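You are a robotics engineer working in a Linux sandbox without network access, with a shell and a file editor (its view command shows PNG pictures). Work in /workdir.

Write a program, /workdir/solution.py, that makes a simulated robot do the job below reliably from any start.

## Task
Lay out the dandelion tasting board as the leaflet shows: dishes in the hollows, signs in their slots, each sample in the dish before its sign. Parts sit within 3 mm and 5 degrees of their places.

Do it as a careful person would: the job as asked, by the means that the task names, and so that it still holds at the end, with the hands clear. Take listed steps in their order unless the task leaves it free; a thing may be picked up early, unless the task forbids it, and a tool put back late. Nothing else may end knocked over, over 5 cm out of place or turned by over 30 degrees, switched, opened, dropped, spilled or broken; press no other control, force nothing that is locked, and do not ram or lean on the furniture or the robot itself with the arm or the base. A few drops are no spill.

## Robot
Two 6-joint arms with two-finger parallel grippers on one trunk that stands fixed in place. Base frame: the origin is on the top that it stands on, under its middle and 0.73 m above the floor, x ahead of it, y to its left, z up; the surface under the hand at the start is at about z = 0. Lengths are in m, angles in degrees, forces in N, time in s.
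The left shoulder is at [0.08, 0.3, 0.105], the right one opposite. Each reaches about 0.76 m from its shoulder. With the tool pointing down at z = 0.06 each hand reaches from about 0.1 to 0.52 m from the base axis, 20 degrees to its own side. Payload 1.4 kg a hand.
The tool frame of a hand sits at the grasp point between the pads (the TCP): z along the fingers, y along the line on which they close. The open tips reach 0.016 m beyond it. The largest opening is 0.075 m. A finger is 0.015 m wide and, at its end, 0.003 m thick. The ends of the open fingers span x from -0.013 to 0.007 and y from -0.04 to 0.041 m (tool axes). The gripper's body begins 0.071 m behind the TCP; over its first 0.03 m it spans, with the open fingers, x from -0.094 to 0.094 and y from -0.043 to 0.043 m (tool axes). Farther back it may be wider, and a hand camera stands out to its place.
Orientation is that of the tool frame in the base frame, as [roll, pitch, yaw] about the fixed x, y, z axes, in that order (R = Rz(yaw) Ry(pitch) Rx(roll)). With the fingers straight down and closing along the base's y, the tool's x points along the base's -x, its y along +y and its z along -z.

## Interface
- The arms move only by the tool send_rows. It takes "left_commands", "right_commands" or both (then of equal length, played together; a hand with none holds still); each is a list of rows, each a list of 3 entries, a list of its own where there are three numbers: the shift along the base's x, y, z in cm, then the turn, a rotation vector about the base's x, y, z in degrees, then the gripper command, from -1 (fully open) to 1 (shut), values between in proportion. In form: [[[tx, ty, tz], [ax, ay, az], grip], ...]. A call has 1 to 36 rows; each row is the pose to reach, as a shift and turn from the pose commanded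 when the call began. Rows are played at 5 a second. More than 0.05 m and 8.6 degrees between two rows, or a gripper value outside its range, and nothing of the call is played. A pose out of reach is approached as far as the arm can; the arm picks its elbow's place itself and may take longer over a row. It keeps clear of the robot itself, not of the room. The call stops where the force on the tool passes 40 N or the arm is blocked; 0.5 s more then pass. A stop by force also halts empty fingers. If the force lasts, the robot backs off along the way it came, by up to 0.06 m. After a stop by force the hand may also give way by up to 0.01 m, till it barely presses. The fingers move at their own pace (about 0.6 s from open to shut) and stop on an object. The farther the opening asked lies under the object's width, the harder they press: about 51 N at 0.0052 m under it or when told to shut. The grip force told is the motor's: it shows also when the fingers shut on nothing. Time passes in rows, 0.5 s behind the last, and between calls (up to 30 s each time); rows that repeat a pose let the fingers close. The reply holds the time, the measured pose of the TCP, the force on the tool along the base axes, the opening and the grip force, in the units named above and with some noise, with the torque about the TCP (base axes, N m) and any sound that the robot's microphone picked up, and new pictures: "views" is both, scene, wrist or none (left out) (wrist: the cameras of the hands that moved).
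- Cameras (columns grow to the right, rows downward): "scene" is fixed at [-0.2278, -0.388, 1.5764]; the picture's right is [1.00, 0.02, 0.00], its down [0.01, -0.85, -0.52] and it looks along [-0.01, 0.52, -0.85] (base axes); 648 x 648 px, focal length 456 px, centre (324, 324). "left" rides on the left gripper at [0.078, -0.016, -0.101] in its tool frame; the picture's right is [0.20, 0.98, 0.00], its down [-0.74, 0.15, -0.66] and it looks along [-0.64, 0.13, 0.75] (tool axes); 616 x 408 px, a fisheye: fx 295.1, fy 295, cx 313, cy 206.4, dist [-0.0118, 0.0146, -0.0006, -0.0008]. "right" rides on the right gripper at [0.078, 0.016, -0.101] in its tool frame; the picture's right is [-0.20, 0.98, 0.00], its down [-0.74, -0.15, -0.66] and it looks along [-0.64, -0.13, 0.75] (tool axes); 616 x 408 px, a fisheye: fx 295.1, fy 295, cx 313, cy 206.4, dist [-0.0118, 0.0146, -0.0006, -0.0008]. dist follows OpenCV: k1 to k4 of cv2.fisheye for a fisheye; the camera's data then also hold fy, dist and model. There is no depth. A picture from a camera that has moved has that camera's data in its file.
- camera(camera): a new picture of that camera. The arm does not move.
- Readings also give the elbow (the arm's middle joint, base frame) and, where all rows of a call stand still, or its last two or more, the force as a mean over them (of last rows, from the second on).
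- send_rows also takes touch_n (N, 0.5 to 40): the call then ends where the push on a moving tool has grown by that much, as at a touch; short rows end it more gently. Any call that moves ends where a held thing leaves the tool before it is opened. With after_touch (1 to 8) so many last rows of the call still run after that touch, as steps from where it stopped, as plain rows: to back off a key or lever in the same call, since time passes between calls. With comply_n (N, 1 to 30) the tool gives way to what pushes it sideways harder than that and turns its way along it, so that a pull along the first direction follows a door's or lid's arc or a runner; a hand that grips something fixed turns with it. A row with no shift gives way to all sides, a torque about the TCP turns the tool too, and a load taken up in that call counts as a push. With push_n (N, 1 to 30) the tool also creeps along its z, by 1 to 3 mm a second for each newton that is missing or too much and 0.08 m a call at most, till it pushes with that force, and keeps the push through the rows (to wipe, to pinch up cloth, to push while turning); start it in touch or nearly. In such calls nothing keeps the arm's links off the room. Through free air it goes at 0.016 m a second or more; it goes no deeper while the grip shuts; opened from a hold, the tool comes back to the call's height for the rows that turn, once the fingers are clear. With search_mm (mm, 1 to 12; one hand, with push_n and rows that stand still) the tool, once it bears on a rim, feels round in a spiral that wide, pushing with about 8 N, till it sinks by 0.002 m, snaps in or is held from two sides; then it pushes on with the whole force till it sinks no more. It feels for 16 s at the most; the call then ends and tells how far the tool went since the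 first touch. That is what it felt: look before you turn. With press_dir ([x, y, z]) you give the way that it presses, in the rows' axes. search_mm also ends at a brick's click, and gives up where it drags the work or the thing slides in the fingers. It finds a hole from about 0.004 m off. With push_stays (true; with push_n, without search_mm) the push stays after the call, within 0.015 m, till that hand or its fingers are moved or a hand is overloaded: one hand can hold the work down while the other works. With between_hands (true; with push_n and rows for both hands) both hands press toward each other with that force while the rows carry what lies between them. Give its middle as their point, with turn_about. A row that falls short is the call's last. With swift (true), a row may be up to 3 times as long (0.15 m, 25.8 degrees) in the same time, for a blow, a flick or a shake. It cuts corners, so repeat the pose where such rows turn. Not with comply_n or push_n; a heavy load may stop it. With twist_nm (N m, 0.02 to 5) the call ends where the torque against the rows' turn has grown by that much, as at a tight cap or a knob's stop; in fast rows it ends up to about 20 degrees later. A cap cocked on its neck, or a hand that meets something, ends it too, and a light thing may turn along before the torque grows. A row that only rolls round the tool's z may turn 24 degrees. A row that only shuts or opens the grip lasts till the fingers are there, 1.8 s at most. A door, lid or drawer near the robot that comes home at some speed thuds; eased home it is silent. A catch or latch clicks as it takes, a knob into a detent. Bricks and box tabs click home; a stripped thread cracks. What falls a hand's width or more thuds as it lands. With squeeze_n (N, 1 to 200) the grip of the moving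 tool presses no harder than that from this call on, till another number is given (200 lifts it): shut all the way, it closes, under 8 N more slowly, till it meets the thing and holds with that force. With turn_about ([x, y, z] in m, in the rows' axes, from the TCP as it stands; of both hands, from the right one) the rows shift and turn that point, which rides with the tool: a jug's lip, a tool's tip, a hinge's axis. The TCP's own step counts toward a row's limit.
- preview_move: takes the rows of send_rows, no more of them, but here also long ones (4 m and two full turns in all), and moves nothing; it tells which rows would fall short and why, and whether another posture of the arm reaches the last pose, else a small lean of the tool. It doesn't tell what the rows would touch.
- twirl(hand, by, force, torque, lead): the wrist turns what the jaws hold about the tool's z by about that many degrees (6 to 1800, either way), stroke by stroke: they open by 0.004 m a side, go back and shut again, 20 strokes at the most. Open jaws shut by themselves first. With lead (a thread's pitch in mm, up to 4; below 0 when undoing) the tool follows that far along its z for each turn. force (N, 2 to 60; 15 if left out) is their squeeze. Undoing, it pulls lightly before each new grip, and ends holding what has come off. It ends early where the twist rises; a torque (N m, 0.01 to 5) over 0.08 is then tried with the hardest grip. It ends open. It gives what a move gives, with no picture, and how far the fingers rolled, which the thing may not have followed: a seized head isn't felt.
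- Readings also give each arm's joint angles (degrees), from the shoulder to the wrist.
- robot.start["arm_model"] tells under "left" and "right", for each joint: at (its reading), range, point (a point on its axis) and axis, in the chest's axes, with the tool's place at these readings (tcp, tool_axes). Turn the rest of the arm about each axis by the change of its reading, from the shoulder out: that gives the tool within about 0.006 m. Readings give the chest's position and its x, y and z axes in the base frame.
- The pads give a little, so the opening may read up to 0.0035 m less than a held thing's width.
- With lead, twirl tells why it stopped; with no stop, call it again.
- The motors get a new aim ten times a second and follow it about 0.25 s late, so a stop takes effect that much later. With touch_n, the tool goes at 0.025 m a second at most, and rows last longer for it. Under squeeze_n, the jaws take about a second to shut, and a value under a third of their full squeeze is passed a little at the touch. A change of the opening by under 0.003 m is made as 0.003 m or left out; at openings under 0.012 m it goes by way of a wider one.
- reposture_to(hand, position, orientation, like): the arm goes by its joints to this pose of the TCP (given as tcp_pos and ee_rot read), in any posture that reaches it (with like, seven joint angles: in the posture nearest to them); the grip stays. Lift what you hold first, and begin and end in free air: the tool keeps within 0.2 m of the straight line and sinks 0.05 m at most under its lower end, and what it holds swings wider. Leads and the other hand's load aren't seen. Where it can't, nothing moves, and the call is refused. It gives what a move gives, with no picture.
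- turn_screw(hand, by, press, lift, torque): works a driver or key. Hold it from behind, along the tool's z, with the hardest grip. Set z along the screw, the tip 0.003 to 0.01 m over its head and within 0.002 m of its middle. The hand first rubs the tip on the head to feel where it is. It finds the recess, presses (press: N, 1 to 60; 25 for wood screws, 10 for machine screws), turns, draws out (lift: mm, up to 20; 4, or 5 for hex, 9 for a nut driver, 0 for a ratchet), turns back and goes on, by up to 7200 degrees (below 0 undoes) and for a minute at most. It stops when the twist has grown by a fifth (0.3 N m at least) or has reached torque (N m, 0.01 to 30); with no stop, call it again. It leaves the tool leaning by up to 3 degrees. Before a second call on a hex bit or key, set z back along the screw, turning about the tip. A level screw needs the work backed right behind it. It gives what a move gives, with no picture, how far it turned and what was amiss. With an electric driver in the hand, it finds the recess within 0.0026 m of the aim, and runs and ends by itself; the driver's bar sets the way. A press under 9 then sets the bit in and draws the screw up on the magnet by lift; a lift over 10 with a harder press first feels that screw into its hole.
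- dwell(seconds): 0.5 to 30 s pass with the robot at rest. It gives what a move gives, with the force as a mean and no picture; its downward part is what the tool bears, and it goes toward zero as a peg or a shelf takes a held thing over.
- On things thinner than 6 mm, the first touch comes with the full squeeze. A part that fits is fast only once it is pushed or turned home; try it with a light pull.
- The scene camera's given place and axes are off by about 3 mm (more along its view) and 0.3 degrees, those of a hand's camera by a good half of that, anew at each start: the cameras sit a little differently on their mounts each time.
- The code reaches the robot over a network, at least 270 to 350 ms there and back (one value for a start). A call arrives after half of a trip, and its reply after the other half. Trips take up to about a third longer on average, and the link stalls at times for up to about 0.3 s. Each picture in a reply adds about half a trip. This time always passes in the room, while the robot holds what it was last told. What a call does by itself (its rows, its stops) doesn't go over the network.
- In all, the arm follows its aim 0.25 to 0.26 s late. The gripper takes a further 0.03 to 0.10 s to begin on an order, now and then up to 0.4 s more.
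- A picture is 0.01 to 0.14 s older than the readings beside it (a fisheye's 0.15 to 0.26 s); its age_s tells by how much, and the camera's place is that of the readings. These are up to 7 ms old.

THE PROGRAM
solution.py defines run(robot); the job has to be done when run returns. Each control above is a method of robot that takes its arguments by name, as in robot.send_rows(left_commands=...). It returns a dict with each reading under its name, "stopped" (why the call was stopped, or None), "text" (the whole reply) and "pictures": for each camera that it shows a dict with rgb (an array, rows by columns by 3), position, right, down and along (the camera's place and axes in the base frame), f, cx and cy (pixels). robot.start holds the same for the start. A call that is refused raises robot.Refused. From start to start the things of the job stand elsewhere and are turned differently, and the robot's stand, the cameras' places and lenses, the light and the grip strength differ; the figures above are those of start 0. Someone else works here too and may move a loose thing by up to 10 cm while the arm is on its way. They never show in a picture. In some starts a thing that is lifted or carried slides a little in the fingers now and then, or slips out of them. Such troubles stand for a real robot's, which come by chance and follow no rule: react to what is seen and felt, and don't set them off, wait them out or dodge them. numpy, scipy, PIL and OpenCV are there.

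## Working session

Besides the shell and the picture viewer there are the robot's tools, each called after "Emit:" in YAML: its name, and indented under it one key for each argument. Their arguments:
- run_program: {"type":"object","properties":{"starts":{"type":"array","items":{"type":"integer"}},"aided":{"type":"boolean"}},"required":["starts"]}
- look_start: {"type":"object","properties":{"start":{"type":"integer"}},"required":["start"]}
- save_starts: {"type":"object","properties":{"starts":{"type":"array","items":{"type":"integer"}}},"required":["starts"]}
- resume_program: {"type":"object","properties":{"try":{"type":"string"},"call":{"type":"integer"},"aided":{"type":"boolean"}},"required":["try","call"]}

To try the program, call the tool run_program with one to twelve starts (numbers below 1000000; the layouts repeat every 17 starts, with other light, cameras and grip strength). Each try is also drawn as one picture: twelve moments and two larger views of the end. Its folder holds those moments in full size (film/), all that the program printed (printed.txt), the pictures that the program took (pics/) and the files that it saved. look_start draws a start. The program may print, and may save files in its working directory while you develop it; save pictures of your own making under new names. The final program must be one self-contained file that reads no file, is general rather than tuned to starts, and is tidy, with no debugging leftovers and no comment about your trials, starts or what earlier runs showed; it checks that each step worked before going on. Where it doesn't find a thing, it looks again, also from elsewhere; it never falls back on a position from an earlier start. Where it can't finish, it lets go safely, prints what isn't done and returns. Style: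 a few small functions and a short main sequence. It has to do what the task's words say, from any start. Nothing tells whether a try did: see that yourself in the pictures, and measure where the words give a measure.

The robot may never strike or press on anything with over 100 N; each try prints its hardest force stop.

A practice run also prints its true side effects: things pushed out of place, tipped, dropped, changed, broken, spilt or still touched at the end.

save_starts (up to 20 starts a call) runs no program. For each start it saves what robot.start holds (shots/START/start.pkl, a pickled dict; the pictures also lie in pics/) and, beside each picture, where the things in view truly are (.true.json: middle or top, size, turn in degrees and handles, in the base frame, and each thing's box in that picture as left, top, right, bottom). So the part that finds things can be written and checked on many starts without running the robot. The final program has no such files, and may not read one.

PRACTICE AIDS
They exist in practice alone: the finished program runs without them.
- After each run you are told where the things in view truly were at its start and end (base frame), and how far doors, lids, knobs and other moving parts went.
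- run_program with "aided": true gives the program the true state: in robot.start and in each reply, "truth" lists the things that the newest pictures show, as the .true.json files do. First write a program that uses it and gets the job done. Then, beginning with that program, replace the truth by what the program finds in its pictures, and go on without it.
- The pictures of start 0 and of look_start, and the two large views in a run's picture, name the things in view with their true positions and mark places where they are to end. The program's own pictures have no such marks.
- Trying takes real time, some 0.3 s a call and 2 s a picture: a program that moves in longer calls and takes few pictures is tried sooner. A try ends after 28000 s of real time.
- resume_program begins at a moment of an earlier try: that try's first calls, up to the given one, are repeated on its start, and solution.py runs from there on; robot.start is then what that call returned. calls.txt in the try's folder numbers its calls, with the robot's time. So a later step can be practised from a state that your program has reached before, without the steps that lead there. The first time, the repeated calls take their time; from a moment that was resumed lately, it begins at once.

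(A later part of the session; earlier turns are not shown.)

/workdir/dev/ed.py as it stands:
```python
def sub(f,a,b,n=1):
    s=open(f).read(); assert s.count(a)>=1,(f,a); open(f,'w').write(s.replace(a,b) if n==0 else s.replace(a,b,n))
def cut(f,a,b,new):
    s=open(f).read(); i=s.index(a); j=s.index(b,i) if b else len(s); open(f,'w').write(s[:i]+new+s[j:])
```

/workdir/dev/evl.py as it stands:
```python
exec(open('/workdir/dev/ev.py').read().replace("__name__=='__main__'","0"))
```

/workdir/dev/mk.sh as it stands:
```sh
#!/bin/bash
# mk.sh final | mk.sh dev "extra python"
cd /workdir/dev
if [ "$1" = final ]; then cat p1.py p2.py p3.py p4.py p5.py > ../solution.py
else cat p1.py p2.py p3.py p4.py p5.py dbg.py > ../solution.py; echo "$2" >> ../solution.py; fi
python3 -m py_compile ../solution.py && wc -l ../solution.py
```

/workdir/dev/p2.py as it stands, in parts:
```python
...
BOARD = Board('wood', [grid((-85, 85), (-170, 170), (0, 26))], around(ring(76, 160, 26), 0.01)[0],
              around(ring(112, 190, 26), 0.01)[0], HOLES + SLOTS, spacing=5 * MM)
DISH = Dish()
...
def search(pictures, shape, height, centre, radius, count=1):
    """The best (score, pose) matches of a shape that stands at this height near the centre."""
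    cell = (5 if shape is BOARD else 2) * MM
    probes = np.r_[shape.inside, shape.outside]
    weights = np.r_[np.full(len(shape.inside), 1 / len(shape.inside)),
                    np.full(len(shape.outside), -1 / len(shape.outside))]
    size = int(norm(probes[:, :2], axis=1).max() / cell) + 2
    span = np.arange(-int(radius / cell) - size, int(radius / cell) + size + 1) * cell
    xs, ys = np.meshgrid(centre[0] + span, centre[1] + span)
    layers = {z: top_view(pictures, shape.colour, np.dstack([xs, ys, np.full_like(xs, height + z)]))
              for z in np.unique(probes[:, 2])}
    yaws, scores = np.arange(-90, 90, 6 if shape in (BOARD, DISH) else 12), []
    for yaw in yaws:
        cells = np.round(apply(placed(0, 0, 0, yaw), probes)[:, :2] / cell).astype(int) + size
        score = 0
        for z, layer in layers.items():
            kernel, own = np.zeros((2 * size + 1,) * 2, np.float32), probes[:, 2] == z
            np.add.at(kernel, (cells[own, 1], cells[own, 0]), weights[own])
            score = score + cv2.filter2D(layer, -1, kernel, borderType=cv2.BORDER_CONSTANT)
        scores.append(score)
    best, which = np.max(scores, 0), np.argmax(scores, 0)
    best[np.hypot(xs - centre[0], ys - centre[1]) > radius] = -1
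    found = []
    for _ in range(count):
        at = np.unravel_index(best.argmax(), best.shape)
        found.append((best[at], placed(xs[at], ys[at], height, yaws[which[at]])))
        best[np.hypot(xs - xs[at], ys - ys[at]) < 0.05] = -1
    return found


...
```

```bash
cd /workdir/dev; cat p5.py dbg.py
```

```text
# ---------------------------------------------------------------- moving things

NUDGES = [(0, 0), (1.5, 0), (-1.5, 0), (0, 1.5), (0, -1.5), (3, 0), (-3, 0)]  # mm, to feel for a hole


def grasp_frame(bench, part):
    """The frame to grasp a part by: in a dish the fingers have room only along its walls."""
    dish = bench.dish_under(part, part.pose)
    if dish is None or part.name == 'bloom':
        return part.pose
    local = inv(dish.pose) @ part.pose
    return dish.pose @ placed(local[0, 3], 0, local[2, 3] + 2.5 * MM, 180 * round(heading(local) / 180))


def take_hold(bench, part, grasp):
    """Close in on a part, looking again on the way down, and grip it."""
    arm, guess = bench.arm, part.pose

    def look_again(picture):
        seen = bench.refit(part, picture, guess, 2)
        if seen.support < 0.55 or apart(seen.pose, guess)[0] > 0.012:
            raise Trouble(f'the {part.name} is no longer where it was')
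        part.pose = seen.pose
        return grasp_frame(bench, part) @ grasp.tool

    arm.gap = grasp.gap
    part.tried.append(grasp.tilt)
    tool = look_again(bench.go(above(arm, grasp_frame(bench, part) @ grasp.tool, 0.06)))
    tool = look_again(arm.settle(shift(z=CLEAR) @ tool, 1))
    for learn, lag in ((0.6, 8), (0.3, 6), (0, 5)):
        tool = look_again(arm.settle(tool, learn))
        if arm.held_up() > lag * MM:
            raise Trouble(f'the fingers do not get down beside the {part.name}')
        if apart(arm.pose(), tool)[0] < 2 * MM:
            break
    arm.grip(0, part.kind.squeeze)
    picture = arm.look()
    if part in bench.samples:
        part.pose = bench.refit(part, picture, part.pose).pose
    bench.load, bench.held, bench.source, bench.taken_at = part, inv(arm.pose()) @ part.pose, part.pose, arm.pose()
    if not holds(bench):
        raise Trouble(f'the {part.name} is not between the fingers')
    if part not in bench.samples:  # the pads square a part that has flat sides
        across = bench.held[:3, 1] * np.sign(bench.held[1, 1])
        bench.held = to_pose([0, 0, 0, *np.cross(across, (0, 1, 0))]) @ bench.held


def holds(bench):
    width = bench.load.kind.width if bench.load else np.inf
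    return bench.arm.gap == 0 and 0.6 * width < bench.arm.opening() < width + 6 * MM


def sight_load(bench, picture):
    """The pose of the held part in the tool's frame, for it may slide in the fingers."""
    part, tool = bench.load, bench.arm.pose()
    if not holds(bench):
        raise Trouble(f'the {part.name} has left the fingers')

    def slid(down, pitch):
        held = shift(z=0.01 + down) @ turn(1, rad(pitch)) @ shift(z=-0.01) @ bench.held
        return fit(picture, part.shape, tool @ held, (2.5, 1.5, 2.5, 1, 2.5, 1.5), bench.others(part),
                   pivot=apply(inv(held), (0, 0, 0.01)))

    seen = slid(0, 0)
    if seen.support < 0.65:
        best = max((slid(down, pitch) for down in (0, 5 * MM) for pitch in (-30, -15, 0, 15, 30)),
                   key=lambda other: other.support)
        if best.support > seen.support + 0.2:
            seen, bench.held = best, inv(tool) @ best.pose
    if seen.support < 0.45:
        raise Trouble(f'the {part.name} has shifted in the fingers')
    part.pose = seen.pose
    return inv(tool) @ seen.pose


def rise(arm, height):
    """Go straight up out of whatever the hand is in, then on to a height above where it was."""
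    start = arm.pose_at(arm.aim)
    if arm.reaches(shift(z=CLEAR) @ start):
        arm.slide(shift(z=CLEAR) @ start)
    arm.slide(above(arm, start, height), 0.02)


def carry_to(bench, goal):
    """Lift the held part and lower it to a goal, steering by what the camera sees."""
    arm, part = bench.arm, bench.load
    spin = inv(bench.board.pose @ part.place) @ goal
    home = norm(spin[:3, 3]) < 0.1 * MM
    spin = shift(*MM * np.array(SEEMS_HELD.get(part.name, (0, 0)))) @ spin

    def aim(picture):
        held = sight_load(bench, picture)
        return (bench.sight_place(part, picture) @ spin if home else goal) @ inv(held)

    def hover(tool, height, offset):
        for learn in (0.6, 0.5, 0.4, 0.4):
            tool = aim(arm.settle(offset @ shift(z=height) @ tool, learn))
            if arm.held_up() > 5 * MM:
                raise Trouble(f'something is in the way of the {part.name}')
            if norm((arm.pose() - offset @ tool)[:2, 3]) < 0.9 * MM:
                break
        return tool

    def sinks(nudge, tool):
        offset = shift(*MM * np.array(nudge))
        tool = hover(tool, part.kind.depth + 3 * MM, offset)
        arm.settle(offset @ shift(z=-3 * MM) @ tool, 0)
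        return (arm.pose() - tool)[2, 3] < 0.55 * part.kind.depth

    rise(arm, 0.08 if part in bench.signs else 0.065)
    tool = aim(bench.go(above(arm, goal @ inv(bench.held), 0.07 if part in bench.signs else 0.05)))
    tool = aim(arm.settle(shift(z=part.kind.depth + 0.01) @ tool, 1))
    if home and part in bench.samples:
        tool = hover(tool, part.kind.depth + 3 * MM, np.eye(4))
        hover(tool, (4 if part.name == 'lettuce' else 1) * MM, np.eye(4))
    elif not home and not bench.in_holder(part, goal):
        arm.settle(tool, 0)
    elif not any(sinks(nudge, tool) for nudge in NUDGES):
        raise Trouble(f'the {part.name} does not go in')
    part.pose = bench.board.pose @ part.place if home else goal


def let_go(bench):
    """Open the fingers a little and rise; where a dish's walls stop them, try again higher up."""
    arm, part = bench.arm, bench.load
    tight = part and bench.dish_under(part, part.pose)
    for _ in range(4 if part else 0):
        gap = min(arm.opening() + (3 if tight else 6) * MM, WIDEST)
        arm.grip(gap)
        if not tight or arm.opening() > gap - 0.6 * MM:
            break
        arm.grip(0, part.kind.squeeze)
        arm.settle(shift(z=2.5 * MM) @ arm.pose_at(arm.aim), 0)
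    bench.load = None
    rise(arm, 0.065)


def holder_goal(bench, signs, home):
    """The free pose, a few centimetres from home at most, in which the holder's signs are best reached."""
    holder = bench.holder
    wrists = [inv(holder.pose) @ shift(z=CLEAR) @ sign.pose @ grasps_of(sign)[0].tool @ shift(*-HAND) for sign in signs]

    def is_free(goal):
        ways = [apply(between(holder.pose, goal, share), footprint(HOLDER)) for share in (0.5, 1)]
        return clearance(np.vstack(ways), [thing for thing in bench.others(holder) if thing not in signs]) > 8 * MM

    goals = [home @ placed(x, y, 0, yaw) for yaw in range(-20, 21, 5)
             for x, y, _ in grid(range(-36, 37, 6), range(-36, 37, 6), [0]) if np.hypot(x, y) < 0.037]
    goals.sort(key=lambda goal: max(norm((goal @ wrist)[:3, 3] - BASE) for wrist in wrists))
    return next(filter(is_free, goals), home)


def draw_holder(bench, home):
    """If some sign is hard to reach, draw the holder a little closer by its nearest sign."""
    arm, holder = bench.arm, bench.holder
    signs = [sign for sign in bench.signs if bench.in_holder(sign, sign.pose)]
    if all(any(arm.reaches(shift(z=CLEAR) @ inward(sign.pose @ grasp.tool, -4 * MM))
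               for grasp in grasps_of(sign).values() if grasp.tilt < 35) for sign in signs):
        return True
    sign = min(signs, key=lambda sign: norm(sign.pose[:2, 3] - BASE[:2]))
    bench.find(sign)
    picks = usable(arm, sign.kind, sign.pose, grasps_of(sign), bench.obstacles(sign))
    if not picks:
        raise Trouble('the signs are out of reach')
    goal = holder_goal(bench, signs, home)
    take_hold(bench, sign, grasps_of(sign)[pairs(picks, picks)[0][1]])
    start = arm.pose()
    try:
        for _ in range(2):
            arm.settle(goal @ inv(holder.pose) @ start, 0, 0.004)
        arm.settle(level(arm.pose() @ inv(start)) @ start, 0)
    finally:
        bench.follow(holder, level(arm.pose() @ inv(start) @ holder.pose))
        sign.pose = arm.pose() @ bench.held
        let_go(bench)
    sign.tried.pop()
    return True


def move(bench, part):
    """Take a part to its place, or to a spot from which the next grasp can."""
    start, place = grasp_frame(bench, part), bench.board.pose @ part.place
    if part in bench.samples and not bench.dish_under(part, place):
        raise Trouble(f'there is no dish for the {part.name}')
    grasp, frame, goal = plan(bench.arm, part, start, place, bench.obstacles(part))
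    part.pose = part.pose @ inv(start) @ frame
    take_hold(bench, part, grasp)
    carry_to(bench, goal)
    let_go(bench)
    part.tried.pop()


def put_back(bench, by_sight):
    """Take the load back to where it came from."""
    arm, tool = bench.arm, bench.taken_at
    if by_sight:
        return carry_to(bench, bench.source)
    rise(arm, 0.065)
    bench.go(above(arm, tool, 0.06))
    arm.settle(shift(z=CLEAR) @ tool, 1)
    arm.settle(shift(z=2 * MM) @ tool, 0)
    bench.load.pose = bench.source


def recover(bench, trouble):
    """Put back what the hand still holds, and bring the hand up."""
    print('Trying again:', trouble)
    part = bench.load
    for by_sight in (True, False):
        with contextlib.suppress(Trouble):
            if holds(bench):
                put_back(bench, by_sight)
            break
    if part and not holds(bench):
        below = bench.arm.pose() @ bench.held
        part.pose = level(below, part.place[2, 3] if bench.board.covers(below) else part.kind.rest)
    with contextlib.suppress(Trouble):
        let_go(bench)


def attempt(bench, step, *args):
    """Take a step and give its result; after a trouble, recover and give None."""
    try:
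        return step(*args)
    except Trouble as trouble:
        recover(bench, trouble)


def lay(bench, part, moves):
    """Move a part, at most so many times, until a look shows it in its place. Tells if it does."""
    for left in range(moves, -1, -1):
        done = attempt(bench, bench.in_place, part, 2.2 if left > 4 else 2.7)
        if done or part.pose is None:
            return done
        if left and done is not None:
            attempt(bench, move, bench, part)
    return False


def run(robot):
    bench = Bench(Arm(robot))
    if not any(attempt(bench, bench.survey, twist) for twist in (0, 12, -6)):
        print('Nothing is laid out: the board or a sign is not to be found.')
        return
    for dish in bench.dishes:
        lay(bench, dish, 7)
    home = bench.holder.pose
    any(attempt(bench, draw_holder, bench, home) for _ in range(4))
    for part in bench.signs + bench.samples:
        lay(bench, part, 7)
    undone = [part.name for part in bench.parts if not lay(bench, part, 2)]
    attempt(bench, bench.go, shift(BASE[0] + 0.2, BASE[1], 0.2) @ pointing(20))
    print('Not in its place: ' + ', '.join(undone) if undone else 'The board is laid out.')


# ================= development harness (not part of the final program)
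import pickle, sys, time, traceback
EV=[]; CALLS=[0]; TR={}; SH={id(BOARD):'board',id(DISH):'dish',id(FINGERS):'fingers',**{id(v):k+' sign' for k,v in SIGNS.items()},**{id(v):k for k,v in SAMPLES.items()}}
TN={'tasting board':'board','tasting dish':'dish','root sign':'root sign','flower sign':'bloom sign','leaf sign':'sprig sign','lettuce sign':'lettuce sign','lettuce heart':'lettuce','root stick':'root','dandelion leaf sprig':'sprig','dandelion bloom':'bloom'}
def ev(kind,**k): EV.append(dict(kind=kind,call=CALLS[0],**k))
class Spy:
    def __init__(s,r): s.r=r; s.start=r.start; s.Refused=r.Refused
    def __getattr__(s,n):
        def call(**k):
            r=getattr(s.r,n)(**k); CALLS[0]+=1
            ev('call',pic='left' in (r.get('pictures') or {}),reply={a:b for a,b in r.items() if a not in('pictures','truth')},n=len(k.get('left_commands',())),who=[f.name for f in traceback.extract_stack(limit=7)[:-1]])
            return r
        return call
_pi=Picture.__init__
def _pinit(s,arm):
    _pi(s,arm); s.id=CALLS[0]; ev('pic',view={**s.view,'rgb':None},n=CALLS[0]-(RESUME[1] if RESUME else 0),q=s.joints,opening=arm.opening(),truth=arm.reply.get('truth'))
Picture.__init__=_pinit
_fit=fit
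def fit(picture,shape,pose,spread,others=(),*a,**k):
    f=_fit(picture,shape,pose,spread,others,*a,**k)
    ev('fit',pic=picture.id,shape=SH.get(id(shape)),start=pose,pose=f.pose,support=f.support,count=f.count,spread=spread,args=a,kw=k,others=[(SH.get(id(o.shape),o.name),o.pose) for o in others],who=sys._getframe(1).f_code.co_name)
    return f
_reach=Arm.settle
def _r(s,goal,*a,**k):
    out=_reach(s,goal,*a,**k); ev('reach',miss=(s.pose()-goal)[:3,3],goal=goal,who=sys._getframe(1).f_code.co_name,sag=s.sag); return out
Arm.settle=_r
_print=print
def print(*a): ev('print',text=' '.join(map(str,a))); _print(f'[{CALLS[0]}]',*a)
BENCH=[]; _bi=Bench.__init__
def _binit(s,arm): _bi(s,arm); BENCH.append(s)
Bench.__init__=_binit
def snapshot(b): return dict(errors=b.arm.errors,first=b.arm.first_joints,mount=b.arm.given_mount,board=b.board.pose,holder=b.holder.pose,parts=[p.pose for p in b.parts],signs=[p.name for p in b.signs],arm={k:getattr(b.arm,k) for k in ('aim','sent','sag','gap','slack','squeeze')})
_lay=lay
def lay(b,part,*a):
    ev('lay',name=part.name,state=snapshot(b))
    if ONLY and not ONLY(b,part): return True
    return _lay(b,part,*a)
def report(truth):
    T=[(TN[t['name']],t) for t in truth if t['name'] in TN]; b=[t for n,t in T if n=='board'][0]; B=placed(*b['centre'][:2],0,b['yaw']+90); o=[]
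    for n,t in sorted(T,key=lambda a:(a[0]!='dish','sign' not in a[0],a[1]['centre'][1])):
        if n=='board': continue
        p=apply(inv(B),t['centre'])*1000; y=min(ROWS.values(),key=lambda y:abs(y*1000-p[1])) if n=='dish' else ROWS[n.split()[0]]
        a=t['yaw']-b['yaw']-(90 if n in SAMPLES else 0); per=180 if n=='dish' else 360
        d=p[:2]-[1000*(SLOT_X if 'sign' in n else HOLLOW_X),y*1000]
        o.append(f"{n[:3]}{'S' if 'sign' in n else ''}"+('--' if norm(d)>60 else f"({d[0]:.1f},{d[1]:.1f},z{t['foot_top_z'][0]*1000:.0f},{(a+per/2)%per-per/2:.0f}d,t{t['tilt']})"))
    _print(' '.join(o))
ONLY=None; RESUME=None
_run=run
def run(robot):
    spy=Spy(robot); t0=time.process_time()
    if RESUME:
        old=pickle.load(open(f'/workdir/runs/{RESUME[0]}/ev.pkl','rb'))['ev']; st=[e for e in old if e['kind']=='lay' and e['call']==RESUME[1]][0]['state']; CALLS[0]=RESUME[1]
        def survey(b,twist):
            a=b.arm; a.first_joints,a.given_mount=st['first'],st['mount']; a.__dict__.update(st['arm']); a.set_errors(st['errors']); b.board.pose=st['board']; b.holder.pose=st['holder']; b.signs.sort(key=lambda s:st['signs'].index(s.name))
            for p,q in zip(b.parts,st['parts']): p.pose=q
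            return True
        Bench.survey=survey
    try: _run(spy)
    except Exception: _print(traceback.format_exc()[-900:])
    r=robot.send_rows(right_commands=[[[0,0,0],[0,0,0],-1]],views='both')
    for e in EV:
        for t in e.get('truth') or ():
            if t['name']!='tasting dish': TR[t['name']]=t
    if 'truth' in r:
        names={t['name'] for t in r['truth']}; report(list(r['truth'])+[t for n,t in TR.items() if n not in names])
    pickle.dump(dict(ev=EV,state=snapshot(BENCH[0]),end=r.get('truth')),open('ev.pkl','wb'))
    _print('calls',CALLS[0],'pics',sum(e['kind']=='pic' for e in EV),'cpu %.0f'%(time.process_time()-t0))
```

```bash
cd /workdir/dev; cat > /tmp/e.py <<'EOF'
from ed import *
sub('p2.py','''    yaws, scores = np.arange(-90, 90, 6 if shape in (BOARD, DISH) else 12), []
    for yaw in yaws:
''','''    best, yaws = np.full(xs.shape, -1.0), np.zeros(xs.shape)
    for yaw in range(-90, 90, 6 if shape in (BOARD, DISH) else 12):
''')
sub('p2.py','''        scores.append(score)
    best, which = np.max(scores, 0), np.argmax(scores, 0)
''','''        best, yaws = np.maximum(best, score), np.where(score > best, yaw, yaws)
''')
sub('p2.py','yaws[which[at]]','yaws[at]')
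EOF
PYTHONPATH=. python3 /tmp/e.py; cat t48.py; ./mk.sh dev ""; python3 t48.py
```

```text
exec(open('/workdir/dev/evl.py').read())
import resource
rss=lambda: resource.getrusage(0).ru_maxrss//1024
R=Run(sys.argv[1]); print('base',rss()); lay=[e['call'] for e in R.ev if e['kind']=='lay'][0]
P=[R.pic(c) for c in R.pics if c<=lay]; print(len(P),'pics',rss()); t0=time.time()
b=Bench(R.a); b.board.pose=search(P,BOARD,0,MIDDLE,EVERYWHERE)[0][1]; print('board',rss(),time.time()-t0); b.board.pose=R.D['state']['board']
for part in b.parts:
    c=b.candidates(part,P,MIDDLE,EVERYWHERE); part.pose=c[0] if c else None; print(part.name,len(c),rss(),round(time.time()-t0,1),end='; ')
1370 ../solution.pyTraceback (most recent call last):
  File "/workdir/dev/t48.py", line 4, in <module>
    R=Run(sys.argv[1]); print('base',rss()); lay=[e['call'] for e in R.ev if e['kind']=='lay'][0]
          ~~~~~~~~^^^
IndexError: list index out of range
```

```bash
cd /workdir/dev; python3 t48.py 019_start106
```

```text
base 105
17 pics 240
board 273 0.35491490364074707
dish for the root 5 357 2.3; dish for the bloom 4 357 4.0; dish for the sprig 3 357 5.8; dish for the lettuce 2 357 7.6; root sign 1 357 13.3; bloom sign 1 357 18.7; sprig sign 1 363 24.1; lettuce sign 1 365 29.3; sprig 1 367 30.8; lettuce 1 367 32.3; root 1 367 33.8; bloom 1 367 35.1; 
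```

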